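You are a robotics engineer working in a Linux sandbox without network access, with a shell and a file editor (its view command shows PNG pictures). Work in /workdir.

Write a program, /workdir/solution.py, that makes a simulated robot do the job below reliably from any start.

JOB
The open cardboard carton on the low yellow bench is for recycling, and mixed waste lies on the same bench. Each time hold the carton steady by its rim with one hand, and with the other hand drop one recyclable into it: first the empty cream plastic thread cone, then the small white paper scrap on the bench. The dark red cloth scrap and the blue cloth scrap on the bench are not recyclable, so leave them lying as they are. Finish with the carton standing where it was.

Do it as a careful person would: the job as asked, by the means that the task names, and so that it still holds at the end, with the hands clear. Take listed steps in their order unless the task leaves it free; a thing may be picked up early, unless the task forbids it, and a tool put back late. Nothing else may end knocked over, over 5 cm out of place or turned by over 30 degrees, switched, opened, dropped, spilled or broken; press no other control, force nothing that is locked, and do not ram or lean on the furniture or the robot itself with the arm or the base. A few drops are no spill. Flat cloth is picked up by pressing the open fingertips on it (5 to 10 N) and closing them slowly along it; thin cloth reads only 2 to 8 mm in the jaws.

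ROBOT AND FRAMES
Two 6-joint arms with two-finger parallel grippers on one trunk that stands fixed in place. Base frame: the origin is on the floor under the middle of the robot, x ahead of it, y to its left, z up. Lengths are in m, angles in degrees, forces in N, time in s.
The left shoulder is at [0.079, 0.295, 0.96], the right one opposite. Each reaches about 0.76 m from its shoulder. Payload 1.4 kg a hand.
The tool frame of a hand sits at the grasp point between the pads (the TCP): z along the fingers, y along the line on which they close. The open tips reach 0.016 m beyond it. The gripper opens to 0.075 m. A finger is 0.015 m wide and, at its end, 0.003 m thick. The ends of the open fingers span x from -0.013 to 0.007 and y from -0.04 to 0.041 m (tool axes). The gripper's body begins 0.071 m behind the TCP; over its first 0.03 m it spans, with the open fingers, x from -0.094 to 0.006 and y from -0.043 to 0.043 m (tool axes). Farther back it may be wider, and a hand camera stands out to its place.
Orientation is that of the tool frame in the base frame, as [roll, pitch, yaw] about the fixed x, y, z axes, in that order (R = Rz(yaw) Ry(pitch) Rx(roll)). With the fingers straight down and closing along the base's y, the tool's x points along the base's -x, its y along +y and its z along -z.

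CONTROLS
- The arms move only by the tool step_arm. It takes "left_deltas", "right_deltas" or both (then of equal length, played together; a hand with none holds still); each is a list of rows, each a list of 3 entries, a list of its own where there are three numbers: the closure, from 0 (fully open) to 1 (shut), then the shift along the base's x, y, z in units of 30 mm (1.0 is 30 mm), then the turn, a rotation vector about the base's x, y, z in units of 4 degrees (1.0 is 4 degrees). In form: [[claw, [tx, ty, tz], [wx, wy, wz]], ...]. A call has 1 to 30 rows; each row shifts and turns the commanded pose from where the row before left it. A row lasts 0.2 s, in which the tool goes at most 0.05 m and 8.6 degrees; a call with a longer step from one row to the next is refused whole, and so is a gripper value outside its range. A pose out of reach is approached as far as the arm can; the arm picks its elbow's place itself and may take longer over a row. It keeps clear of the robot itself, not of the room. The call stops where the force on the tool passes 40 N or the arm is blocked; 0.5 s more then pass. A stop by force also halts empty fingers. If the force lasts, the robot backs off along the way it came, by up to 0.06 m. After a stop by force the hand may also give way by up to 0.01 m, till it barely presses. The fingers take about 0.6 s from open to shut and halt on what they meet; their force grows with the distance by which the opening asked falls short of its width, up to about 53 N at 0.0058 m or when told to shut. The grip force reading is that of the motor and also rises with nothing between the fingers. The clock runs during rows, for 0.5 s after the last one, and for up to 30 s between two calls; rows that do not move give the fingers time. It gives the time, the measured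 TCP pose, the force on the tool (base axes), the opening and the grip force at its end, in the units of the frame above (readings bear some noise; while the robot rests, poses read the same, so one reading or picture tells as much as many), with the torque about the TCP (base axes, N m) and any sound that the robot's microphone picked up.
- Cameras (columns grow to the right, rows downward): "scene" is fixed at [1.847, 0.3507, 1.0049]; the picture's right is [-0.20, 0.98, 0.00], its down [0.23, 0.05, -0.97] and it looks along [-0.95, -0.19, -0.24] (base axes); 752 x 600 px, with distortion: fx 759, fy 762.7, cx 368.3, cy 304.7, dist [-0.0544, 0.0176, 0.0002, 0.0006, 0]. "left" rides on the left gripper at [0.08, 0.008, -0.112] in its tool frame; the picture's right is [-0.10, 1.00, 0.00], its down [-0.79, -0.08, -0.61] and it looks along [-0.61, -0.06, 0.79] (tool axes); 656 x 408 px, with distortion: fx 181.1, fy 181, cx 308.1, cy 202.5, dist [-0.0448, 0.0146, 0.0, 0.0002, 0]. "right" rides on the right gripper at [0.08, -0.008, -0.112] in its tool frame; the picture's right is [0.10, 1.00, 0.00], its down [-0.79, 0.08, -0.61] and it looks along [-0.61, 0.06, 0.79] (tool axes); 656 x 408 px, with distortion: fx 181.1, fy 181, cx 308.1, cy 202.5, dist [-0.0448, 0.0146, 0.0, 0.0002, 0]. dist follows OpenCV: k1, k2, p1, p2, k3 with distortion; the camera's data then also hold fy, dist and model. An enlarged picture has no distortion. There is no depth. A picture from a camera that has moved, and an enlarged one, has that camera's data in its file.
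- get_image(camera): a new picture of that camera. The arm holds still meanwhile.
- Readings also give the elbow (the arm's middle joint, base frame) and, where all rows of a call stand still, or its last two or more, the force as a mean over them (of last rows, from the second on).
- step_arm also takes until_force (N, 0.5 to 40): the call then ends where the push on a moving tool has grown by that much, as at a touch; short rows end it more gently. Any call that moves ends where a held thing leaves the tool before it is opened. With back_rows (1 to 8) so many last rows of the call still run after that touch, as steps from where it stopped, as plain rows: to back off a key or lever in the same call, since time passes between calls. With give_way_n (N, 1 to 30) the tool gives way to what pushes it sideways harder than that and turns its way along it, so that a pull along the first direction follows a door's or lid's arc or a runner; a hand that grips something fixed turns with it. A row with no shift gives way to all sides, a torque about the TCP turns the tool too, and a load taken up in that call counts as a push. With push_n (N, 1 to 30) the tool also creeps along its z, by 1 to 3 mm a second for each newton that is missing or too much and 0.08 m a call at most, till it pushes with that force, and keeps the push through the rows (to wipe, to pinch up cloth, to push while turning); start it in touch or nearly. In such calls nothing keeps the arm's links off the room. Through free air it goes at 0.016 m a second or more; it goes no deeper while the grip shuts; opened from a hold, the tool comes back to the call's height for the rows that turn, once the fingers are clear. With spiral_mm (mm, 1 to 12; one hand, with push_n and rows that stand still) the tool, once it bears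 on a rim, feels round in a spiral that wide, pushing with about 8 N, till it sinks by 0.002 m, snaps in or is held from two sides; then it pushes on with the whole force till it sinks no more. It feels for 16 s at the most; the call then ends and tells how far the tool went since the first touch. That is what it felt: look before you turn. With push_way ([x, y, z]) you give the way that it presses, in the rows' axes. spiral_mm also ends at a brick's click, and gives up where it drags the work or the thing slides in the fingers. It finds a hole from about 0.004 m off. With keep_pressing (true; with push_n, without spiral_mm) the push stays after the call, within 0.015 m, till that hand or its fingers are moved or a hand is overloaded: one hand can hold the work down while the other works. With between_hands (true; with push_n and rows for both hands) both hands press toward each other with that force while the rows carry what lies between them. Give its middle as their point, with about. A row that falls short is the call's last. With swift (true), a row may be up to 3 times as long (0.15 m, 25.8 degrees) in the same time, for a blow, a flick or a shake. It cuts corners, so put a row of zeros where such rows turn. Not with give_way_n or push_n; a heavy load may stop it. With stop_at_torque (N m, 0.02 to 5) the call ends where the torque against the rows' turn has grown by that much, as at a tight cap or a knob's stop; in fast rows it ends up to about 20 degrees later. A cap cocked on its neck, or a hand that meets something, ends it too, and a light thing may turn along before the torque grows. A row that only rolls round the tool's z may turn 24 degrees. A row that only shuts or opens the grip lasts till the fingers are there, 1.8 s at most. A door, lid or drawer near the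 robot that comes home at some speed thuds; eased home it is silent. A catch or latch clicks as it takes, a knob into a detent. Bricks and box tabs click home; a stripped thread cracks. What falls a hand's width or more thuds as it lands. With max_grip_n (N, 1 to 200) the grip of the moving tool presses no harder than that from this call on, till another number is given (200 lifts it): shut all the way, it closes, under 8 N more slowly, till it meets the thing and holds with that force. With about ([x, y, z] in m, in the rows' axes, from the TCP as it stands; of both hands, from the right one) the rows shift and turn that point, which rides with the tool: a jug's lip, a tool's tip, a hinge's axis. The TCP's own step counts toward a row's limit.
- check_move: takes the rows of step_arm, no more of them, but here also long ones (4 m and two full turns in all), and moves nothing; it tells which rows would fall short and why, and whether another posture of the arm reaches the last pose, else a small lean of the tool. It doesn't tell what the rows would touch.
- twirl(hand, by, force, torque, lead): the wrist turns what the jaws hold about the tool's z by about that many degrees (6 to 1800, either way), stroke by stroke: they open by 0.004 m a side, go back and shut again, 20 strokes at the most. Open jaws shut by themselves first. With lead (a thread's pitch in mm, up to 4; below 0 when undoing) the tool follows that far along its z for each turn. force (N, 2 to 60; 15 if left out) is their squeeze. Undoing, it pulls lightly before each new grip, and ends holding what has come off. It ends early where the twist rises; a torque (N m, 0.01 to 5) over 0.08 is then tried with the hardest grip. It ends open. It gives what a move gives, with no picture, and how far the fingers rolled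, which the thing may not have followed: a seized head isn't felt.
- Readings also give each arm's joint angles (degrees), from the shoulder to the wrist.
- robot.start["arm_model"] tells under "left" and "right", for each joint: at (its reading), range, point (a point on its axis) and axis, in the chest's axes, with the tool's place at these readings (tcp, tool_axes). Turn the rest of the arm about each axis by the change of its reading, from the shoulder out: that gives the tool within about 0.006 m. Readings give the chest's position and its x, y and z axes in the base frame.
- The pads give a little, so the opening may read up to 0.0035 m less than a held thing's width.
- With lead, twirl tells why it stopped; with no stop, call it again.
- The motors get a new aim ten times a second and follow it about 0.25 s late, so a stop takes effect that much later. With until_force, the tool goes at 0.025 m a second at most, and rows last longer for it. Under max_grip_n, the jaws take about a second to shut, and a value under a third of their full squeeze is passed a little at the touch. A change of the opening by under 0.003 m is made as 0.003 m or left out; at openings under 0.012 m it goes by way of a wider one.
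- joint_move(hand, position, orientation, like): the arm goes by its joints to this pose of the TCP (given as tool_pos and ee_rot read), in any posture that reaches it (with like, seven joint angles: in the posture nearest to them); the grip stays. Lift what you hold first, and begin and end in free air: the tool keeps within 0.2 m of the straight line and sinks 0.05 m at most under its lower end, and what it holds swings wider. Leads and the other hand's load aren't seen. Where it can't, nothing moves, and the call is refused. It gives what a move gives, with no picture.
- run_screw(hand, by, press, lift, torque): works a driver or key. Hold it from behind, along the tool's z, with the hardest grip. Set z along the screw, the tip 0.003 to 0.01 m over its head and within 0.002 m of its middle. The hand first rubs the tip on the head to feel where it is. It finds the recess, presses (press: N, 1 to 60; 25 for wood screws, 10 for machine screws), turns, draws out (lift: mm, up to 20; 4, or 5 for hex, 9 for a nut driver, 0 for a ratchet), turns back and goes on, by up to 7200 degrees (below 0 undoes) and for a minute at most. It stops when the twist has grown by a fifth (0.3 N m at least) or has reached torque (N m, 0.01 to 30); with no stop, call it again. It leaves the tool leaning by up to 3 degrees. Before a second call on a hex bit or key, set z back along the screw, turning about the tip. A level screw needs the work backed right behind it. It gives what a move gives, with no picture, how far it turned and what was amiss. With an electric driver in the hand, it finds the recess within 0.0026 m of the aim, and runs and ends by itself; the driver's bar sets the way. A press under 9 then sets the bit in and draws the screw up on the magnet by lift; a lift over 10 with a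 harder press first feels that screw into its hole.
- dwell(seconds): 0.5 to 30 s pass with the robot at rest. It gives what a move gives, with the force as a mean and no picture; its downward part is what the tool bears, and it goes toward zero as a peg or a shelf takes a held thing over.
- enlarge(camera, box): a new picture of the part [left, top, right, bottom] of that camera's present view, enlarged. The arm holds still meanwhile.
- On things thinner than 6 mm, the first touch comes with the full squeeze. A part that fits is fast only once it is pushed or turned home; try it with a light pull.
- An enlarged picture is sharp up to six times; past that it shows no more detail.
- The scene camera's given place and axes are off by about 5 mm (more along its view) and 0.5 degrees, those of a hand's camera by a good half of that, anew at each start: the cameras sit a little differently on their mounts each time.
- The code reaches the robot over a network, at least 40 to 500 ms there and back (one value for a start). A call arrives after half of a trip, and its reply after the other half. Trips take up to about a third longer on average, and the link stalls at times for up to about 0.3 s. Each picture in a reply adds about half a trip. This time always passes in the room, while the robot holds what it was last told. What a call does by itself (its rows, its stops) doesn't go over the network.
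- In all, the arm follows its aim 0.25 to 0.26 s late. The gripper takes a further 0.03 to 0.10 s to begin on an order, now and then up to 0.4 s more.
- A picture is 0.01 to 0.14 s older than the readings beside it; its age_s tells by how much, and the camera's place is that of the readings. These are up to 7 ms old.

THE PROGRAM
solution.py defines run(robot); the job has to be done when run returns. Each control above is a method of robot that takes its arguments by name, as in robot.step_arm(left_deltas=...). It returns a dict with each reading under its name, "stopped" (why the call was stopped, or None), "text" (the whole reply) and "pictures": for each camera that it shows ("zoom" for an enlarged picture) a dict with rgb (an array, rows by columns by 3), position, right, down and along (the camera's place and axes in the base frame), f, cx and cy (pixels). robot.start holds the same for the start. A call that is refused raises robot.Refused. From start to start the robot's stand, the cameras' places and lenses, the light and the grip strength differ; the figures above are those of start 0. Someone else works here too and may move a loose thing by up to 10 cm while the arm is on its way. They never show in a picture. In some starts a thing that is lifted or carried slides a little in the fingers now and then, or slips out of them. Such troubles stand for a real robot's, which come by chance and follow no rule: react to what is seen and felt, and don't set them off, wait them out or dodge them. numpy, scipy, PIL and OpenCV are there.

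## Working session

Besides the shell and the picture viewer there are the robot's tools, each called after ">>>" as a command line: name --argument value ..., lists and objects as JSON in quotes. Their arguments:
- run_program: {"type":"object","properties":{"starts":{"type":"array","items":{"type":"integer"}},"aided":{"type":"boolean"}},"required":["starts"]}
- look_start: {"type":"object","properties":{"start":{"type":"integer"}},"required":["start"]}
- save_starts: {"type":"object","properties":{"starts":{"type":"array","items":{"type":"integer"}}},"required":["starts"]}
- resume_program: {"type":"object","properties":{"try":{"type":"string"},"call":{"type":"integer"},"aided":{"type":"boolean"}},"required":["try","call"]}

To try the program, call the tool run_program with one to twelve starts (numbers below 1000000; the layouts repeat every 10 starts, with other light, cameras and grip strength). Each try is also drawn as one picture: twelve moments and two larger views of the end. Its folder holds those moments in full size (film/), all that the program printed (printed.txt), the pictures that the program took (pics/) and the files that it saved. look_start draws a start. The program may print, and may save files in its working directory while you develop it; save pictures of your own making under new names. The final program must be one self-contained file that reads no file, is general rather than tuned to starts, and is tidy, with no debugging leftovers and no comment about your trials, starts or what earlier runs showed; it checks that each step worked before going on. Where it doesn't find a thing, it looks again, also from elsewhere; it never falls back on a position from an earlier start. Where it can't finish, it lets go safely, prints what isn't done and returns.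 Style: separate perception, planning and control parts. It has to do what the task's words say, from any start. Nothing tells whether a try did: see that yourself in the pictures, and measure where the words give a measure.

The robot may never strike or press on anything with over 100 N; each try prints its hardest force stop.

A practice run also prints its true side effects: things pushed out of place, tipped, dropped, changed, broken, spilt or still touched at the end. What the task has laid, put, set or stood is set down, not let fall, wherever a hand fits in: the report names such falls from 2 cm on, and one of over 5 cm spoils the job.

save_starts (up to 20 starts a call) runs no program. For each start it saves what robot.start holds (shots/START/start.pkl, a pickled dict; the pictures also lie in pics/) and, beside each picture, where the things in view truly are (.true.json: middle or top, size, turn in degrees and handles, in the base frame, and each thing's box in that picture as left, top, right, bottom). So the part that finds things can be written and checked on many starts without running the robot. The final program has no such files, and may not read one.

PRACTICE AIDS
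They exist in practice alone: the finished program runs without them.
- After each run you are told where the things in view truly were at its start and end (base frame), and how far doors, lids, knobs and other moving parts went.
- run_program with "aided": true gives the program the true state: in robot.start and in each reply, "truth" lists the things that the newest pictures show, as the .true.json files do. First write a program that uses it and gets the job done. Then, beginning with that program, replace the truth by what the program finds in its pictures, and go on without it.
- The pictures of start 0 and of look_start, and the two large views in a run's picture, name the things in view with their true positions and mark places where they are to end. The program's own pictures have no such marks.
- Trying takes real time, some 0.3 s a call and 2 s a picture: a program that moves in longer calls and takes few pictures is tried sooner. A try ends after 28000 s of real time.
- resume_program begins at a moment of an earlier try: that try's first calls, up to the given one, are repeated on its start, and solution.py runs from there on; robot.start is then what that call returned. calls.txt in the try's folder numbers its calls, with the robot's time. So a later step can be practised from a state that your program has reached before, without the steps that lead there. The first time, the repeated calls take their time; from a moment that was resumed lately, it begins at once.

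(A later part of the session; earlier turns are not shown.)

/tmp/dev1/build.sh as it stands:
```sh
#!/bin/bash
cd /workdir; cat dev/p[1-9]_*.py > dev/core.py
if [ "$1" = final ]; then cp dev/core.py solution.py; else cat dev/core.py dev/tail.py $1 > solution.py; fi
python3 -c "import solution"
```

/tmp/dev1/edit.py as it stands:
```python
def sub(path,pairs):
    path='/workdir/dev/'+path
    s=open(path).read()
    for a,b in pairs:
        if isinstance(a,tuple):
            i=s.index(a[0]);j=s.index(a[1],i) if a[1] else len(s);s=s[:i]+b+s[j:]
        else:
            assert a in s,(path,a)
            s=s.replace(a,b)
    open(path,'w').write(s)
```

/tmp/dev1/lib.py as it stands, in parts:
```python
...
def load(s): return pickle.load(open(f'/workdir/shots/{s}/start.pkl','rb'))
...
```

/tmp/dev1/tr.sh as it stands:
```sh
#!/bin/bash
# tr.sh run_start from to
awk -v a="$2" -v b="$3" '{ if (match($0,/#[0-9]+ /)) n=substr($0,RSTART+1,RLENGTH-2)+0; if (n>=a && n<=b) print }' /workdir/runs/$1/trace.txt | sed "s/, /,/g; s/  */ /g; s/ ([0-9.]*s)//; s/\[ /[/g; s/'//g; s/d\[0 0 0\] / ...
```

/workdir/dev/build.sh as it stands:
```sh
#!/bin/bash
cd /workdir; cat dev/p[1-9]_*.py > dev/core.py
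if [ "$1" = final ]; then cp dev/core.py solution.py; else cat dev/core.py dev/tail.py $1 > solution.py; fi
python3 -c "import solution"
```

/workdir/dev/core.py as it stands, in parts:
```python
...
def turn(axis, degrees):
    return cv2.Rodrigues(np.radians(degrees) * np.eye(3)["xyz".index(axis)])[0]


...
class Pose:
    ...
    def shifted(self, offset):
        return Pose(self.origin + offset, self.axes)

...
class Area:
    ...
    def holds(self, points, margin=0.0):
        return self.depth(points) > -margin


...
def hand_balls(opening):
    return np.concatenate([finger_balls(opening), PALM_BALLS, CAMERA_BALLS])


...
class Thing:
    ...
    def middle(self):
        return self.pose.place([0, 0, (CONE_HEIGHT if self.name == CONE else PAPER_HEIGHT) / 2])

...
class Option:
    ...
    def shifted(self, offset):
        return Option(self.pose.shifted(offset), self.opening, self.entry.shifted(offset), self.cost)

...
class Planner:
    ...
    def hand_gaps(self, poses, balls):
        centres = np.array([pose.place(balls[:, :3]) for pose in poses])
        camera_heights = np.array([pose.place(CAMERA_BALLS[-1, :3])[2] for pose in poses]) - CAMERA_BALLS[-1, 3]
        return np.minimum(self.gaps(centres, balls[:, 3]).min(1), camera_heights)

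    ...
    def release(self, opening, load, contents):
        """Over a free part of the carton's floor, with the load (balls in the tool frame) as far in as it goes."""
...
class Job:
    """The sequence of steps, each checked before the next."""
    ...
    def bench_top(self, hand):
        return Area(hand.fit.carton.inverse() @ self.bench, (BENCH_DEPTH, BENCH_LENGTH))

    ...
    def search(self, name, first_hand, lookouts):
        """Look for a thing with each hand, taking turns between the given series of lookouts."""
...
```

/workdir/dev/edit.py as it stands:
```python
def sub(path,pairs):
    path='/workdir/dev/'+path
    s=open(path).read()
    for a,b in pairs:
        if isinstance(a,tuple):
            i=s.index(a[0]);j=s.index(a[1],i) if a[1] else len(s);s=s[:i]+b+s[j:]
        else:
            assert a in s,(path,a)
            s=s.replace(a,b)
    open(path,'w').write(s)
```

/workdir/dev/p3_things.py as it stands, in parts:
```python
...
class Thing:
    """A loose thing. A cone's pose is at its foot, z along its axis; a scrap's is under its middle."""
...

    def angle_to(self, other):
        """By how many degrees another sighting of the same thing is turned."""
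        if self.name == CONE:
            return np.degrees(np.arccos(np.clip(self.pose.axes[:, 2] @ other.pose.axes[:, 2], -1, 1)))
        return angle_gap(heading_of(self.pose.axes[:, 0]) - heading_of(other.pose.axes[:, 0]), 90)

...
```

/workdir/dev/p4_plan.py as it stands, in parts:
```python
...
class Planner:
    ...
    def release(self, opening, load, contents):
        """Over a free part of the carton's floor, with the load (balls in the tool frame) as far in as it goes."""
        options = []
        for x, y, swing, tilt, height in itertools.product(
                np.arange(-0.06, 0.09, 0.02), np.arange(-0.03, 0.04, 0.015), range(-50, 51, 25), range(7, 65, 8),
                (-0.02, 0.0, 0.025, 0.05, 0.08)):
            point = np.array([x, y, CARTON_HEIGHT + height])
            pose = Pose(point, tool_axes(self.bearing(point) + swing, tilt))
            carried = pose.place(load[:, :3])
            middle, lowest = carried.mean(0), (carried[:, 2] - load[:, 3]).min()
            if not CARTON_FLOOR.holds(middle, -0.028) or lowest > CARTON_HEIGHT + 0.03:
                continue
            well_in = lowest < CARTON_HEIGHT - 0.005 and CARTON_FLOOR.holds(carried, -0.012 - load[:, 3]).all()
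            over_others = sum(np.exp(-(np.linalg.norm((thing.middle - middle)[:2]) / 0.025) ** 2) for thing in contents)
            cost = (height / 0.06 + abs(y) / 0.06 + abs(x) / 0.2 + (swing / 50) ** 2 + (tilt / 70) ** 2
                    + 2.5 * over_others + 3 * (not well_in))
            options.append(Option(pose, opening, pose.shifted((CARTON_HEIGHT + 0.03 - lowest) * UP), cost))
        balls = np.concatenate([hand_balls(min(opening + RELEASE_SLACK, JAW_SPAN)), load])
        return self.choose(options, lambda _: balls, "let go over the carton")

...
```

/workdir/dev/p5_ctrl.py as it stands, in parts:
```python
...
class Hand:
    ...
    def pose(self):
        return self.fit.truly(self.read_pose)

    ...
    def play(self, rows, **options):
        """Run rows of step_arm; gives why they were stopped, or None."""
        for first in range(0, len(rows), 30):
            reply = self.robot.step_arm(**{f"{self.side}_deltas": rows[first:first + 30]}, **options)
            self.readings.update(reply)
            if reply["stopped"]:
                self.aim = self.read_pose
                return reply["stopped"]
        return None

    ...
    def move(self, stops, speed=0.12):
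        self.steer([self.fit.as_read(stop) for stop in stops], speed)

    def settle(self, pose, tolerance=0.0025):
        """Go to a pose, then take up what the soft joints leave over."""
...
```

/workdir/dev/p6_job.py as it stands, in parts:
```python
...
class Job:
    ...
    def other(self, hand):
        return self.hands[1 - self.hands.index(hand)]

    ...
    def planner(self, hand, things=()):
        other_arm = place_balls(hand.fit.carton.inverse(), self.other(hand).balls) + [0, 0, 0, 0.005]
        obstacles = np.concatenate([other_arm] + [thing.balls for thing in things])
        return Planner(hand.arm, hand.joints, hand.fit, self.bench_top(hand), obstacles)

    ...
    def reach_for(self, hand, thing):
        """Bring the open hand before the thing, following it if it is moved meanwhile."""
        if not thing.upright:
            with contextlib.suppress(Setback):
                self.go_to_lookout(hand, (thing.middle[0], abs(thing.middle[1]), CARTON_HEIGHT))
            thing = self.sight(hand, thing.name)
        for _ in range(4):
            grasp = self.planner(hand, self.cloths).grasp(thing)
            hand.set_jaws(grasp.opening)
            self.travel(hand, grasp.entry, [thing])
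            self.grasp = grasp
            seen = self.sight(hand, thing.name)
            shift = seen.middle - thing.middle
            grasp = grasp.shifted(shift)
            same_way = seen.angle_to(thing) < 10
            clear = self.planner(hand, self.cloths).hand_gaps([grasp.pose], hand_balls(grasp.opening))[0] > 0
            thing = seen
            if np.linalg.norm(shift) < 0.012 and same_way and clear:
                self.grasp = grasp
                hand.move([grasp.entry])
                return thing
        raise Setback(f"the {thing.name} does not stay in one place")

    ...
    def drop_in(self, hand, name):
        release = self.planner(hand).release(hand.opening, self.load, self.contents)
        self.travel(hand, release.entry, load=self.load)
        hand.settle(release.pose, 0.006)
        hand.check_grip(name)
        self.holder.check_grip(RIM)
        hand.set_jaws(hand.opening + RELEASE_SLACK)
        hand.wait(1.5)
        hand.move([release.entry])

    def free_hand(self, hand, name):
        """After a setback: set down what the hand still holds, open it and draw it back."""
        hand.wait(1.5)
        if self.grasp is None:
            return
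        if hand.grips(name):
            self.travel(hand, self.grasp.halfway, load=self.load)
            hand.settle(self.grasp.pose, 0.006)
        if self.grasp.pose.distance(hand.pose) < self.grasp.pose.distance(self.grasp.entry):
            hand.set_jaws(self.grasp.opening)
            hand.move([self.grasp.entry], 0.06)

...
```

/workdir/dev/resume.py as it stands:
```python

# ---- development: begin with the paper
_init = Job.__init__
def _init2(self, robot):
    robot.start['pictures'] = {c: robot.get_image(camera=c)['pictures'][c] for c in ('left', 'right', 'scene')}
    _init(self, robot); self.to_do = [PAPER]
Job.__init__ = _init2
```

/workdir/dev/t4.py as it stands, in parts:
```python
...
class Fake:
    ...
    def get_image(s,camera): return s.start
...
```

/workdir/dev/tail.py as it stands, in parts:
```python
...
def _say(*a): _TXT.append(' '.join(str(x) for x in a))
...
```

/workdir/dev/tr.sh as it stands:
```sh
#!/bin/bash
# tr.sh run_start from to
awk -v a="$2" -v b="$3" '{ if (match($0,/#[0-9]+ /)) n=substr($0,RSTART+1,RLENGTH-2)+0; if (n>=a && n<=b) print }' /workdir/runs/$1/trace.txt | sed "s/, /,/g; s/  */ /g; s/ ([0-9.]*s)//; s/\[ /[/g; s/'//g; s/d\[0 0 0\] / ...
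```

```bash
cd /workdir && python3 - <<'E'
import sys; sys.path.insert(0,'dev')
from edit import sub
sub('p4_plan.py',[("/ 0.025) ** 2) for thing in contents)","/ 0.02) ** 2) for thing in contents)"),("+ 2.5 * over_others","+ 7 * over_others")])
E
dev/tr.sh 020_start30 26 54 | grep -v "find_cloths\|look at the" | cut -c1-170; echo; grep -h "carton_change\|FAULT" runs/020_start31/trace.txt | head -8; grep -h "carton_change\|FAULT" runs/020_start32/trace.txt | head
```

```text
 #26 t51.4 r n5 c1.00 d[-2 -5 43] p[0.3681,-0.14,0.5257] F[0.2,-0.8,-4.8] w0.0362 g10.8 
choose let go over the carton: [60 0 200] h34 t31 l0.0 open 0.0362 gap [0.027]
FAULT 187.87744997857496 [-59 -189 90] h28 t75 l-20.6
 #27 t54.3 r n8 c1.00 d[32 6 -47] p[0.3859,-0.1392,0.491] F[2.6,-0.4,1.7] w0.0362 g10.6 {right hand out of reach,approached as far as the arm can: row 6 (row 6: joint 4 a
 #28 t55.7 r n2 c0.00 p[0.385,-0.1399,0.4903] F[1.9,0.7,2.3] w0.0751 g0.1 
 #29 t57.5 dwell [(0.0029,6.5),(0.0751,0.2)] 
 #30 t58.8 r n3 c0.00 d[0 0 70] p[0.3803,-0.1431,0.552] F[1.7,0.3,-3.5] w0.0751 g0.0 
 #31 t62.5 dwell [(0.0029,6.8),(0.0751,0.1)] 
 #32 t64.8 dwell [(0.0029,6.9),(0.0751,0.0)] 
route [[-70,-170,340]] gap 0.018
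 #33 t68.9 r n15 c0.00 d[-13 18 180] p[0.3825,-0.1165,0.7522] F[-8.0,-3.7,2.4] w0.0751 g0.0 
 #34 truth [(cart,[0.422,0.028,0.501],-84.0,0),(cone,[0.452,-0.125,0.457],-115.0,0),(pap,[0.37,0.22,0.404],-90.0,0)]
look #34 right [0.443,0.06,0.4051] [6.1 1.1 -3.9 0. ] q0.93 at [-79 -169 347] h-11 t-14 l5.6
find_thing #34 thread cone bench [-12. -188.5 0. ]
choose take the thread cone: [-13 -189 96] h33 t31 l0.0 open 0.06 gap [0.013]
 #35 t73.3 r n2 c0.20 p[0.3834,-0.1161,0.7523] F[-7.5,-2.4,3.1] w0.06 g0.1 
route [[-24,-196,177]] gap 0.045
 #36 t75.9 r n9 c0.20 d[47 -23 -151] p[0.43,-0.138,0.6019] F[-4.8,-1.6,3.3] w0.06 g0.1 
 #37 truth [(cart,[0.422,0.028,0.501],-84.0,0),(cone,[0.452,-0.125,0.457],-115.0,0),(pap,[0.37,0.22,0.404],-90.0,0)]
look #37 right [0.4437,0.0615,0.3993] [6.1 1.9 -3.5 -0.1] q0.92 at [-35 -197 203] h31 t16 l8.6
find_thing #37 thread cone bench [-13.7 -188.5 0. ]
 #38 t78.7 r n1 c0.20 d[-1 1 -6] p[0.4292,-0.1377,0.5968] F[-2.3,-0.2,2.9] w0.06 g0.0 
 #39 t80.9 r n7 c0.20 d[10 8 -81] p[0.4384,-0.1312,0.5155] F[-3.2,-2.1,4.3] w0.06 g0.0 
 #40 t82.4 r n4 c0.20 d[8 2 -16] p[0.449,-0.1269,0.4992] F[-4.3,-2.1,4.2] w0.06 g0.0 
 #41 t83.4 r n1 c0.20 d[0 -1 -3] p[0.448,-0.1276,0.496] F[-2.9,-0.9,2.3] w0.06 g0.1 
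 #42 t86.7 r n2 c1.00 {max_grip_n: 10.0} p[0.45,-0.1281,0.496] F[1.3,0.8,0.0] w0.0362 g10.5 
 #43 t88.0 dwell [(0.0029,6.9),(0.0362,11.3)] 
 #44 t90.1 r n7 c1.00 d[-13 -5 60] p[0.4285,-0.1365,0.5469] F[3.0,0.6,-3.3] w0.0362 g10.7 
choose let go over the carton: [40 -15 200] h33 t23 l0.0 open 0.0362 gap [0.015]
route [[-36,-165,336],[40,-15,336],[40,-15,336]] gap 0.024
 #45 t95.4 r n17 c1.00 d[41 183 199] p[0.4623,0.012,0.7544] F[-4.1,-3.7,2.2] w0.0362 g10.2 {right hand out of reach,approached as far as the arm can: "row 16 (row 16: the
 #46 t98.2 r n12 c1.00 d[0 0 -136] p[0.4684,0.0247,0.6641] F[-0.3,-0.2,1.8] w0.0362 g10.6 {right hand out of reach,approached as far as the arm can: "row 10 (row 10: the 
 #47 t100.5 dwell [(0.0029,6.2),(0.036,9.8)] 
route [[16,-12,310],[-21,-193,310],[-21,-193,137]] gap 0.002
 #48 t105.9 r n21 c1.00 d[-41 -183 -63] p[0.4153,-0.1723,0.5908] F[-3.8,-0.4,3.9] w0.036 g9.9 
 #49 t107.5 r n4 c1.00 d[5 4 -41] p[0.4236,-0.168,0.5495] F[-2.7,-1.1,2.7] w0.036 g10.1 
 #50 t109.1 l n2 c0.27 p[0.3457,0.1021,0.6026] F[0.6,-0.5,1.8] w0.0548 g0.0 
 #51 t111.0 l n6 c0.27 d[1 -1 61] p[0.3441,0.1032,0.6596] F[1.5,-1.0,-3.9] w0.0548 g0.0 
route [[-70,170,340]] gap 0.052
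 #52 t113.0 l n6 c0.27 d[3 107 84] p[0.3454,0.2111,0.7411] F[-0.9,0.4,-2.2] w0.0548 g0.0 
 #53 t114.3 l n2 c0.00 p[0.3457,0.2114,0.7413] F[-0.4,0.3,-2.3] w0.0748 g0.1 
 #54 truth [(cart,[0.421,0.025,0.501],-84.0,0),(cone,[0.423,-0.161,0.513],-110.0,11),(pap,[0.37,0.22,0.404],-90.0,0)]
carton_change [-1.3 -2.5 -0. -0.4] q0.97

carton_change [-0. -0. -0.  0.] q0.99 (2.1s)
carton_change [ 0.1 -0.1 -0.   0.1] q0.97 (1.9s)
FAULT 96.2794850967676 [ -24 -195   90] h40 t6 l-42.6
carton_change [ 2.5 13.7 -0.   1.2] q0.97 (2.0s)
carton_change [-0.  0. -0.  0.] q0.96 (2.0s)
carton_change [0.1 1.8 0.  0.2] q0.96 (1.8s)
carton_change [ 0.1  0.2 -0.   0.2] q0.96 (2.2s)
carton_change [-0.7  1.6 -0.   0.1] q0.97 (1.7s)
carton_change [ 0.1  0.  -0.  -0. ] q1.00 (2.1s)
carton_change [ 0.3 -2.2  0.   0. ] q0.98 (1.9s)
FAULT 145.151354840461 [   2 -180   90] h25 t52 l-43.8
carton_change [ 5.  10.5 -0.   1.5] q1.00 (1.9s)
```

```bash
cd /workdir && grep -h "out of reach" runs/020_start30/trace.txt | sed 's/.*{/{/' | cut -c1-420 | head -2; grep -l "out of reach" runs/0*/trace.txt; cat dev/t4.py; python3 - <<'E'
import pickle
L=pickle.load(open('/workdir/runs/020_start30/log.pkl','rb'))
print(L[27][2]['text'][:330]); print(L[27][2]['right_joint angles']); print(L[0][2]['arm_model']['right']['range'])
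E
for s in 31 32; do grep -A5 FAULT runs/020_start$s/trace.txt | cut -c1-120; done
```

```text
{'right hand out of reach, approached as far as the arm can': 'row 6 (row 6: joint 4 at its end (1 is at the shoulder); short by 0.005 m and 5.0 degrees)'}
{'right hand out of reach, approached as far as the arm can': "row 16 (row 16: the arm can't take that pose from this posture; short by 0.019 m and 0.0 degrees)"}
runs/019_start138/trace.txt
runs/020_start30/trace.txt
runs/020_start31/trace.txt
runs/020_start35/trace.txt
"""Planner coverage over places where a thing may have been moved or fallen."""
import sys; sys.path.insert(0,'/workdir/dev')
import core as C, numpy as np, time, cv2
from lib import load
np.set_printoptions(precision=3,suppress=True,linewidth=190)
cv2.setNumThreads(1)
class Fake:
    Refused=KeyError
    def __init__(s,d): s.start=d
    def get_image(s,camera): return s.start
def put(h,pose,opening):
    q=h.joints
    for p in C.between([h.pose,pose],.03,10):
        q2=h.arm.solve(h.fit.as_read(p),q,0); q=q if q2 is None else q2
    r=h.fit.as_read(pose); full=np.zeros(7); full[h.arm.real]=np.degrees(q)
    h.readings.update({f'{h.side}_tool_pos':r.origin,f'{h.side}_ee_rot':C.Rotation.from_matrix(r.axes).as_euler('xyz',degrees=True),f'{h.side}_joint angles':full,f'{h.side}_grip_width':opening})
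def job(s):
    j=C.Job(Fake(load(s)));j.survey();return j
def attempt(j,thing):
    L,R=j.hands
    for h in j.hands: put(h,C.Pose(np.array(j.PARKED)*[1,j.side_of(h),1],C.tool_axes(-6,0)),.075)
    p=L if thing.middle[1]>0 else R;o=j.other(p)
    put(o,j.planner(o).rim_hold().pose,.01)
    try: g=j.planner(p).grasp(thing)
    except C.Setback: return 'G'
    try: j.planner(p,[thing]).route(p.pose,g.entry,g.opening,j.NO_LOAD)
    except C.Setback: return 'w'
    load_=C.place_balls(g.pose.inverse(),thing.balls); w=.04 if thing.name==C.CONE else .031
    put(p,g.pose.shifted(.025*C.UP) if thing.upright else g.entry,w)
    try: r=j.planner(p).release(w,load_,[])
    except C.Setback: return 'R'
    try: j.planner(p).route(p.pose,r.entry,w,load_)
    except C.Setback: return 'W'
    return '.'
def grid(a):
    s,kind=a;j=job(s);top=j.bench_top(j.hands[0]);rows=[]
    ys=np.arange(-.285,-.10,.02) if kind!='paper' else np.arange(.09,.27,.02)
    for x in np.arange(-.135,.02,.03):
        row=''
        for y in ys:
            o=np.array([x,y,0])
            if not top.holds(o,-.02): row+=' ';continue
            if kind=='paper': t=C.Thing(C.PAPER,C.Pose(o,C.turn('z',-6)))
            elif kind=='cone': t=C.Thing(C.CONE,C.Pose(o,np.eye(3)))
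            else:
                ax=C.turn('z',float(kind))@C.turn('y',96);t=C.Thing(C.CONE,C.Pose(o+[0,0,.022]-ax[:,2]*.0575,ax))
            row+=attempt(j,t)
        rows.append(row)
    return rows
if __name__=='__main__':
    import multiprocessing as mp
    jobs=[(s,k) for k in sys.argv[1:] for s in (0,4)]
    res=mp.Pool(2).map(grid,jobs)
    print(' | '.join(f'{k}{s}'.ljust(len(r[0])) for (s,k),r in zip(jobs,res)))
    for rr in zip(*res): print(' | '.join(rr))
t: 54.3
left_tool_pos: [0.3455, 0.1031, 0.6029]
left_ee_rot: [-174.3, 29.7, -171.4]
left_contact_force: [-0.1, -0.7, 2.1]
left_torque: [-0.03, 0.04, -0.05]
left_grip_width: 0.0029
left_grip_force: 6.8
left_joint angles: [38.0, 61.3, 0.0, 127.7, -34.5, 106.9, 41.2]
left_elbow: [0.2578, 0.1451, 1.087]
right_tool_pos: [0.3859, -0.1
[27.2, 100.2, 0.0, 111.7, -83.5, 87.5, -17.1]
[[-148.0, 173.0], [-88.0, 118.0], [0.0, 0.0], [2.0, 175.0], [-88.0, 88.0], [2.0, 178.0], [-118.0, 118.0]]
FAULT 96.2794850967676 [ -24 -195   90] h40 t6 l-42.6
  #30 t53.2 r n9 c1.00 d[ 70   3 -47]  p[0.5702, -0.1354, 0.5237] F[5.6, -0.3, 2.1] w0.0353 g7.8  {'right hand out of re
  #31 t54.9 r n2 c0.00 d[0 0 0]  p[0.5776, -0.1407, 0.5328] F[3.6, -3.7, 7.2] w0.0742 g0.1  
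  #32 t56.5 dwell [(0.0036, 8.5), (0.0742, 0.0)] 
  #33 t57.7 r n3 c0.00 d[ 0  0 70]  p[0.5301, -0.1446, 0.5522] F[2.6, -0.6, -4.9] w0.0749 g0.0  
  #34 t61.3 dwell [(0.0032, 7.5), (0.0749, 0.1)] 
FAULT 145.151354840461 [   2 -180   90] h25 t52 l-43.8
  #27 t49.1 r n8 c1.00 d[ 92  20 -47]  p[0.5323, -0.1145, 0.5149] F[0.1, -2.9, 6.2] w0.0357 g11.7  
  #28 t50.3 r n2 c0.00 d[0 0 0]  p[0.5402, -0.1194, 0.526] F[-1.0, -4.8, 6.6] w0.0741 g0.0  
  #29 t51.9 dwell [(0.0037, 9.4), (0.0741, 0.0)] 
  #30 t53.0 r n3 c0.00 d[ 0  0 70]  p[0.5157, -0.1162, 0.5623] F[2.2, 0.8, -6.2] w0.0745 g0.0  
  #31 t56.6 dwell [(0.003, 6.0), (0.0745, 0.2)] 
```

```bash
cd /workdir && grep -B2 -A3 "out of reach" runs/019_start138/trace.txt | cut -c1-330; python3 - <<'E'
import pickle
L=pickle.load(open('/workdir/runs/020_start30/log.pkl','rb'))
print(L[27][2]['text'][-420:])
E
grep -h "take the thread\|LY" runs/020_start3[235]/trace.txt | cut -c1-100 | head -24
```

```text
  #71 t131.6 l n3 c1.00 d[ 7 -4 10]  p[0.5597, 0.0643, 0.6089] F[-7.5, 3.0, 5.1] w0.0301 g4.4  
  #72 t132.7 l n2 c1.00 d[-6  2 -9]  p[0.5373, 0.0691, 0.5814] F[7.3, -3.8, -6.0] w0.0301 g4.9  
  #73 t133.9 l n3 c1.00 d[12 -2 13]  p[0.5532, 0.0634, 0.6035] F[-0.9, -0.2, 2.8] w0.0301 g4.7  {'left hand out of reach, approached as far as the arm can': 'row 3 (row 3: the arm is stretched; short by 0.004 m and 0.0 degrees)'}
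  #74 t135.2 l n2 c0.31 d[0 0 0]  p[0.5504, 0.0645, 0.5971] F[-1.1, -0.3, -2.8] w0.0522 g0.2  {'heard': 'thud'}
  #75 t137.3 dwell [(0.0522, 0.0), (0.0209, 6.1)] 
  #76 t138.6 l n3 c0.31 d[-8  6 47]  p[0.5464, 0.0693, 0.6483] F[9.1, -4.7, -3.0] w0.0522 g0.0  
ght_joint angles: [27.2, 100.2, 0.0, 111.7, -83.5, 87.5, -17.1]
right_elbow: [0.309, -0.1719, 0.9129]
right hand out of reach, approached as far as the arm can: row 6 (row 6: joint 4 at its end (1 is at the shoulder); short by 0.005 m and 5.0 degrees)
right joints allow a turn about the tool's z of: [120.0, -20.0]
chest position: [0.0002, 0.0001, 0.9599]
chest axes: [[1.0, 0.0, 0.0], [0.0, 1.0, 0.0], [0.0, 0.0, 1.0]]
choose take the thread cone: [ -86 -188   96] h34 t31 l0.0 open 0.06 gap [0.011] (0.4s)
find_thing #34 thread cone bench [  52.8 -206.1   28. ] LY162 (1.0s)
find_thing #36 thread cone bench [  52.7 -205.9   28. ] LY162 (0.8s)
choose take the thread cone: [  -4 -187   32] h-18 t20 l20.0 open 0.065 gap [0.005] (1.2s)
find_thing #39 thread cone bench [  54.5 -206.2   28. ] LY162 (1.0s)
find_thing #61 thread cone inside [-16.2  32.   28. ] LY0 (0.6s)
choose take the thread cone: [ -86 -187   79] h22 t38 l12.0 open 0.06 gap [0.013] (0.5s)
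find_thing #34 thread cone bench [-109.2 -218.2   28. ] LY-6 (0.9s)
find_thing #36 thread cone bench [-109.  -217.7   28. ] LY-6 (0.9s)
choose take the thread cone: [ -55 -223   23] h-6 t-0 l0.0 open 0.065 gap [0.034] (0.3s)
find_thing #39 thread cone bench [-108.8 -214.4   28. ] LY-6 (0.8s)
find_thing #60 thread cone inside [ 59.7 -50.2  28. ] LY66 (0.7s)
choose take the thread cone: [ -85 -187   96] h33 t31 l0.0 open 0.06 gap [0.011] (0.5s)
find_thing #34 thread cone bench [  82.8 -157.8   28. ] LY-150 (1.1s)
find_thing #36 thread cone bench [  86.8 -156.3   28. ] LY-150 (0.9s)
choose take the thread cone: [   5 -202   24] h6 t40 l10.0 open 0.07 gap [0.006] (0.6s)
find_thing #39 thread cone bench [  99.6 -149.2   28. ] LY-150 (1.0s)
choose SETBACK there is no clear pose within reach to take the thread cone
find_thing #43 thread cone bench [  80.9 -156.8   28. ] LY-150 (0.9s)
find_thing #45 thread cone bench [  84.5 -157.6   28. ] LY-150 (0.8s)
choose take the thread cone: [   3 -203   24] h6 t40 l10.0 open 0.07 gap [0.007] (0.5s)
find_thing #48 thread cone bench [  99.6 -149.2   28. ] LY-150 (1.1s)
choose SETBACK there is no clear pose within reach to take the thread cone
find_thing #52 thread cone bench [  89.1 -156.2   28. ] LY-150 (0.8s)
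```

```bash
cd /workdir && python3 - <<'E'
import glob,re,numpy as np
for f in sorted(glob.glob('runs/019_*/trace.txt')+glob.glob('runs/015_*/trace.txt')):
    L=open(f).read().split('\n');out=[]
    for i,l in enumerate(L):
        if 'let go over' in l:
            seq=[]
            for m in L[i+3:i+10]:
                r=re.search(r'c([\d.]+) d\[(.*?)\] .*?p\[(.*?)\]',m)
                if not r or r.group(1)!='1.00': break
                seq.append(r.group(2).split())
            out.append(' '.join(','.join(s) for s in seq[1:]))
    print(f[14:17],' | '.join(out))
E
```

```text
110  | 
111 -1,2,-5 | -1,0,-5
112 0,-1,-6 | 
113  | 
114  | 
115  | -2,-1,-6
116  | 
117  | 
118  | 
119  | -3,1,-4 8,-2,11 -6,1,-9 3,-1,5
120  | 
121  | 
130 -2,-1,-4 4,3,6 -4,-4,-7 9,8,14 | 
131  | -2,-1,-5
132  | 
133  | 
134  | 0,2,-5
135  | 
136  | 
137 -3,0,-5 | 
138  | -4,-1,-5 7,-4,10 -6,2,-9 12,-2,13
139  | 
140  | 
141  | -2,-1,-5
```

```bash
cd /workdir && python3 - <<'E'
import glob,re,numpy as np
for f in sorted(glob.glob('runs/019_*/trace.txt')+glob.glob('runs/015_*/trace.txt')):
    L=open(f).read().split('\n');out=[]
    for i,l in enumerate(L):
        if 'max_grip_n' in l and "5.0}" not in l.replace('7.5',''):
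            seq=[]
            for m in L[i-1:i-8:-1]:
                r=re.search(r'n(\d+) c([\d.]+) d\[(.*?)\] .*?p\[(.*?)\]',m)
                if not r or int(r.group(1))>4: break
                seq.append(list(map(int,r.group(3).split())))
            if len(seq)>=4: out.append(l.split('max_grip_n')[1][3:6]+': '+' '.join(','.join(map(str,s)) for s in seq[::-1]))
    if out: print(f[14:17],' | '.join(out))
E
```

```text
112 7.5: 1,1,5 1,0,-2 -1,-2,-3 -1,-1,-2
115 7.5: 1,0,4 2,1,0 -1,-1,-2 -1,-1,-2 -1,-1,-2
119 7.5: -1,-1,3 -1,1,-2 -1,0,-2 0,-1,-2 0,-1,-1
133 7.5: 0,0,-1 0,2,-2 -1,-1,-1 -2,-1,-1
134 7.5: 0,0,3 0,1,-1 -2,-1,-2 -2,-2,-2
139 7.5: 2,-1,3 -1,0,-3 -2,-1,-2 -2,-1,-2
140 7.5: -1,1,0 -1,0,-2 -1,-1,-2 -1,-1,-1
141 7.5: 0,0,3 -1,0,-2 -1,0,-2 -1,0,-2
```

```bash
cd /workdir && python3 - <<'E'
import sys; sys.path.insert(0,'dev')
from edit import sub
sub('p5_ctrl.py',[('''            if reply["stopped"]:
                self.aim = self.read_pose
                return reply["stopped"]
''','''            if reply["stopped"] or "out of reach" in reply["text"]:
                self.aim = self.read_pose
            if reply["stopped"]:
                return reply["stopped"]
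''')])
sub('p3_things.py',[('''    def angle_to(self, other):''','''    def shift_to(self, other):
        """How far off another sighting of the same thing is, less some play along a lying cone."""
        shift, axis = other.middle - self.middle, self.pose.axes[:, 2] * [1, 1, 0]
        return shift - np.clip(shift @ axis, -0.02, 0.02) * axis

    def angle_to(self, other):''')])
sub('p6_job.py',[('''            shift = seen.middle - thing.middle
            grasp = grasp.shifted(shift)
            same_way = seen.angle_to(thing) < 10
            clear = self.planner(hand, self.cloths).hand_gaps([grasp.pose], hand_balls(grasp.opening))[0] > 0
            thing = seen
            if np.linalg.norm(shift) < 0.012 and same_way and clear:
                self.grasp = grasp
                hand.move([grasp.entry])
                return thing
''','''            shift = thing.shift_to(seen)
            grasp = grasp.shifted(shift)
            clear = self.planner(hand, self.cloths).hand_gaps([grasp.pose], hand_balls(grasp.opening))[0] > 0
            if np.linalg.norm(shift) < 0.012 and thing.angle_to(seen) < 10 and clear:
                self.grasp = grasp
                hand.move([grasp.entry])
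                return Thing(thing.name, thing.pose.shifted(shift))
            thing = seen
'''),("hand.settle(release.pose, 0.006)","hand.settle(release.pose, 0.01)"),
("            hand.settle(self.grasp.pose, 0.006)\n","            hand.move([self.grasp.pose], 0.06)\n")])
E
dev/build.sh && time python3 dev/t4.py cone paper
```

```text
cone0      | cone4      | paper0    | paper4   
G........  | .........G |           |          
.........G | .........G | ....      | ......   
G......GGG | .......GGG | ........  | ........ 
G......GGG | .......GGG | ........  | ........ 
G......GGG | .......GGG | ........  | ........ 
G......GGG | .......GGG | ........  | ........ 
real	2m48.669s
user	5m16.118s
sys	0m0.659s
```

```bash
cd /workdir && sed 's/; self.to_do = \[PAPER\]//' dev/resume.py > dev/resume2.py && dev/build.sh dev/resume2.py && tail -2 runs/020_start35/calls.txt | cut -c1-100
```

```text
92 196.1 s step_arm
93 196.1 s get_image
```

>>> resume_program --try "020_start35" --call 92 --aided true

```text
start 35: the program ran to its end; ended at 338 s after 89 calls; force stops 0; side effects: none; picture: runs/021_start35/film.png
truly, at the start (base frame, m): open thread carton middle [0.472, 0.028, 0.501], turned -84.0 degrees; empty thread cone middle [0.43, -0.13, 0.457], turned -90.0 degrees; paper scrap middle [0.42, 0.22, 0.404], turned -90.0 degrees; cloth scrap middle [0.54, 0.25, 0.403], turned -90.0 degrees; cloth scrap middle [0.579, 0.18, 0.403], turned -90.0 degrees; coverstitch machine power switch middle [0.4, 0.39, 0.639], turned to 0.0 degrees (shut 0.0, open 90.0); coverstitch machine stitch dial middle [0.37, 0.5, 0.88], turned to 70.0 degrees (shut 0.0, open 140.0); coverstitch machine looper cover middle [0.24, 0.478, 0.772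], turned to 0.0 degrees (shut 0.0, open 85.0); coverstitch machine third tension knob middle [0.31, 0.509, 0.999], turned to 90.0 degrees (shut 0.0, open 180.0); coverstitch machine second tension knob middle [0.26, 0.509, 1.002], turned to 90.0 degrees (shut 0.0, open 180.0); coverstitch machine first tension knob middle [0.21, 0.509, 1.005], turned to 90.0 degrees (shut 0.0, open 180.0); coverstitch machine needle bar middle [0.12, 0.55, 0.886], slid to 0.0 (shut 0.0, open 0.024); coverstitch machine presser foot middle [0.12, 0.565, 0.863], slid to 0.012 (shut 0.0, open 0.012)
truly, at the end (base frame, m): open thread carton middle [0.472, 0.028, 0.501], turned -84.0 degrees; empty thread cone middle [0.545, 0.065, 0.427], turned -63.0 degrees; paper scrap middle [0.492, 0.112, 0.408], turned 166.0 degrees; cloth scrap middle [0.54, 0.25, 0.403], turned -90.0 degrees; cloth scrap middle [0.579, 0.18, 0.403], turned -90.0 degrees; coverstitch machine power switch middle [0.4, 0.39, 0.639], turned to 0.0 degrees (shut 0.0, open 90.0); coverstitch machine looper cover middle [0.24, 0.478, 0.772], turned to 0.0 degrees (shut 0.0, open 85.0); coverstitch machine stitch dial middle [0.37, 0.5, 0.88], turned to 70.0 degrees (shut 0.0, open 140.0); coverstitch machine third tension knob middle [0.31, 0.509, 0.999], turned to 90.0 degrees (shut 0.0, open 180.0); coverstitch machine second tension knob middle [0.26, 0.509, 1.002], turned to 90.0 degrees (shut 0.0, open 180.0); bundle bench middle [0.495, 0.035, 0.29], turned -90.0 degrees; coverstitch machine first tension knob middle [0.21, 0.509, 1.005], turned to 90.0 degrees (shut 0.0, open 180.0)
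truly, parts that move: coverstitch machine power switch turns from 0 (shut) to 90 (open) degrees: 0 at the start, 0 to 0 on the way, 0 at the end; coverstitch machine stitch dial turns from 0 (shut) to 140 (open) degrees: 70 at the start, 70 to 70 on the way, 70 at the end; coverstitch machine looper cover turns from 0 (shut) to 85 (open) degrees: 0 at the start, 0 to 0 on the way, 0 at the end; coverstitch machine third tension knob turns from 0 (shut) to 180 (open) degrees: 90 at the start, 90 to 90 on the way, 90 at the end; coverstitch machine second tension knob turns from 0 (shut) to 180 (open) degrees: 90 at the start, 90 to 90 on the way, 90 at the end; coverstitch machine first tension knob turns from 0 (shut) to 180 (open) degrees: 90 at the start, 90 to 90 on the way, 90 at the end; coverstitch machine needle bar slides from 0 (shut) to 24 (open) mm: 0 at the start, 0 to 0 on the way, 0 at the end; coverstitch machine presser foot slides from 0 (shut) to 12 (open) mm: 12 at the start, 12 to 12 on the way, 12 at the end
```

```bash
cd /workdir && python3 - <<'E'
import pickle,cv2,numpy as np
L=pickle.load(open('runs/019_start133/log.pkl','rb'))
ims=[];last=None
for name,k,r in L:
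    if 'left_grip_force' in r: last=r
    if name=='get_image' and k['camera']=='scene' and max(last['left_grip_force'],last['right_grip_force'])>3:
        im=np.asarray(r['pictures']['scene']['rgb'])[240:400,270:470,::-1]
        im=(255*(im/255.)**.55).astype(np.uint8)
        ims.append(cv2.resize(im,None,fx=2.6,fy=2.6,interpolation=cv2.INTER_CUBIC))
cv2.imwrite('view/a.png',np.hstack(ims))
E
```

```text
(no output)
```

View /workdir/view/a.png

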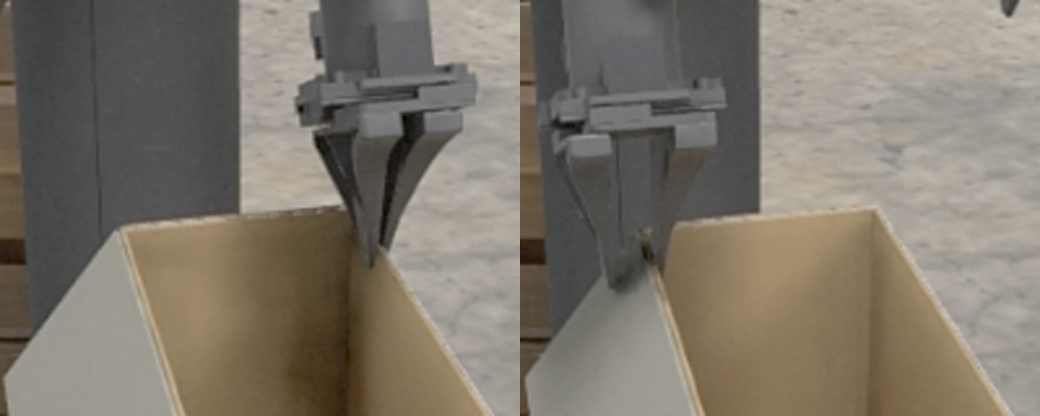

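```bash
cd /workdir && grep -A1 "max_grip_n': 7.5" runs/019_start133/trace.txt | cut -c1-150; cat > solution.py <<'E'
def run(robot):
    for d in ((0,-.02,0),(0,.02,0),(.02,0,0),(-.02,0,0),(0,0,.02),(0,0,-.02)):
        r = robot.step_arm(right_deltas=[[1,[x/.03/5 for x in d],[0,0,0]]]*5)
        t = [o for o in robot.get_image(camera='scene')['truth'] if 'carton' in o['name']][0]
        print(d, r['stopped'], r['right_grip_width'], r['right_grip_force'], t['centre'], t['yaw'], t['tilt'])
E
```

```text
  #52 t93.5 r n2 c1.00 d[0 0 0] {'max_grip_n': 7.5} p[0.3559, -0.0211, 0.5958] F[0.8, -0.3, 3.0] w0.0221 g10.1  
  #53 t94.5 dwell [(0.0749, 0.1), (0.0221, 10.0)] 
```

>>> resume_program --try "019_start133" --call 53 --aided true

```text
start 133: the program ran to its end; ended at 104 s after 12 calls; force stops 0; side effects: thread carton is still touched; picture: runs/022_start133/film.png
truly, at the start (base frame, m): open thread carton middle [0.422, 0.028, 0.501], turned -84.0 degrees; empty thread cone middle [0.38, -0.13, 0.457], turned -90.0 degrees; paper scrap middle [0.37, 0.22, 0.404], turned -90.0 degrees; cloth scrap middle [0.49, 0.25, 0.403], turned -90.0 degrees; cloth scrap middle [0.529, 0.18, 0.403], turned -90.0 degrees; coverstitch machine stitch dial middle [0.32, 0.5, 0.88], turned to 70.0 degrees (shut 0.0, open 140.0); coverstitch machine power switch middle [0.35, 0.39, 0.639], turned to 0.0 degrees (shut 0.0, open 90.0); coverstitch machine third tension knob middle [0.26, 0.509, 0.999], turned to 90.0 degrees (shut 0.0, open 180.0); coverstitch machine hand wheel middle [0.397, 0.57, 0.93], turned to -0.0 degrees (shut 0.0, open 360.0); coverstitch machine looper cover middle [0.19, 0.478, 0.772], turned to 0.0 degrees (shut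 0.0, open 85.0); coverstitch machine second tension knob middle [0.21, 0.509, 1.002], turned to 90.0 degrees (shut 0.0, open 180.0); coverstitch machine first tension knob middle [0.16, 0.509, 1.005], turned to 90.0 degrees (shut 0.0, open 180.0); coverstitch machine needle bar middle [0.07, 0.55, 0.886], slid to 0.0 (shut 0.0, open 0.024); coverstitch machine presser foot middle [0.07, 0.565, 0.863], slid to 0.012 (shut 0.0, open 0.012)
truly, at the end (base frame, m): open thread carton middle [0.417, 0.021, 0.501], turned -84.0 degrees; empty thread cone middle [0.504, 0.06, 0.461], turned -92.0 degrees; paper scrap middle [0.37, 0.22, 0.404], turned -90.0 degrees; cloth scrap middle [0.49, 0.25, 0.403], turned -90.0 degrees; cloth scrap middle [0.529, 0.18, 0.403], turned -90.0 degrees; coverstitch machine power switch middle [0.35, 0.39, 0.639], turned to 0.0 degrees (shut 0.0, open 90.0); bundle bench middle [0.445, 0.035, 0.29], turned -90.0 degrees; coverstitch machine looper cover middle [0.19, 0.478, 0.772], turned to 0.0 degrees (shut 0.0, open 85.0); coverstitch machine stitch dial middle [0.32, 0.5, 0.88], turned to 70.0 degrees (shut 0.0, open 140.0); coverstitch machine third tension knob middle [0.26, 0.509, 0.999], turned to 90.0 degrees (shut 0.0, open 180.0); coverstitch machine hand wheel middle [0.397, 0.57, 0.93], turned to -0.0 degrees (shut 0.0, open 360.0); coverstitch machine second tension knob middle [0.21, 0.509, 1.002], turned to 90.0 degrees (shut 0.0, open 180.0); coverstitch machine first tension knob middle [0.16, 0.509, 1.005], turned to 90.0 degrees (shut 0.0, open 180.0)
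truly, parts that move: coverstitch machine stitch dial turns from 0 (shut) to 140 (open) degrees: 70 at the start, 70 to 70 on the way, 70 at the end; coverstitch machine power switch turns from 0 (shut) to 90 (open) degrees: 0 at the start, 0 to 0 on the way, 0 at the end; coverstitch machine third tension knob turns from 0 (shut) to 180 (open) degrees: 90 at the start, 90 to 90 on the way, 90 at the end; coverstitch machine hand wheel turns from 0 (shut) to 360 (open) degrees: -0 at the start, -0 to -0 on the way, -0 at the end; coverstitch machine looper cover turns from 0 (shut) to 85 (open) degrees: 0 at the start, 0 to 0 on the way, 0 at the end; coverstitch machine second tension knob turns from 0 (shut) to 180 (open) degrees: 90 at the start, 90 to 90 on the way, 90 at the end; coverstitch machine first tension knob turns from 0 (shut) to 180 (open) degrees: 90 at the start, 90 to 90 on the way, 90 at the end; coverstitch machine needle bar slides from 0 (shut) to 24 (open) mm: 0 at the start, 0 to 0 on the way, 0 at the end
(0, -0.02, 0) None 0.0215 7.1 [0.422, 0.022, 0.502] -84.0 3
(0, 0.02, 0) None 0.0215 6.8 [0.421, 0.025, 0.501] -84.0 1
(0.02, 0, 0) None 0.0215 7.5 [0.433, 0.029, 0.501] -83.0 0
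(-0.02, 0, 0) None 0.0215 7.1 [0.434, 0.028, 0.501] -84.0 0
(0, 0, 0.02) None 0.0211 5.1 [0.414, 0.019, 0.506] -84.0 2
(0, 0, -0.02) None 0.0211 6.0 [0.417, 0.021, 0.501] -84.0 0
```

```bash
cd /workdir && cat > dev/moved.py <<'E'

# ---- development: send the hand to where the thing is not
_pick = Job.pick_up; _seen = set()
def _pick2(self, hand, thing):
    if thing.name not in _seen:
        _seen.add(thing.name)
        rng = np.random.default_rng(int(hand.robot.start['pictures']['scene']['f'] * 100) + len(_seen))
        for _ in range(200):
            t = Thing(thing.name, thing.pose.shifted(rng.uniform(.03, .1) * turn('z', rng.uniform(0, 360))[:, 0]))
            y = t.middle[1]
            if self.bench_top(hand).holds(t.middle, -.03) and (-.26 < y < -.175 or y > .125): break
        _say('FAULT', thing.middle, t.middle); thing = t
    return _pick(self, hand, thing)
Job.pick_up = _pick2
E
dev/build.sh dev/moved.py
```

```text
(no output)
```

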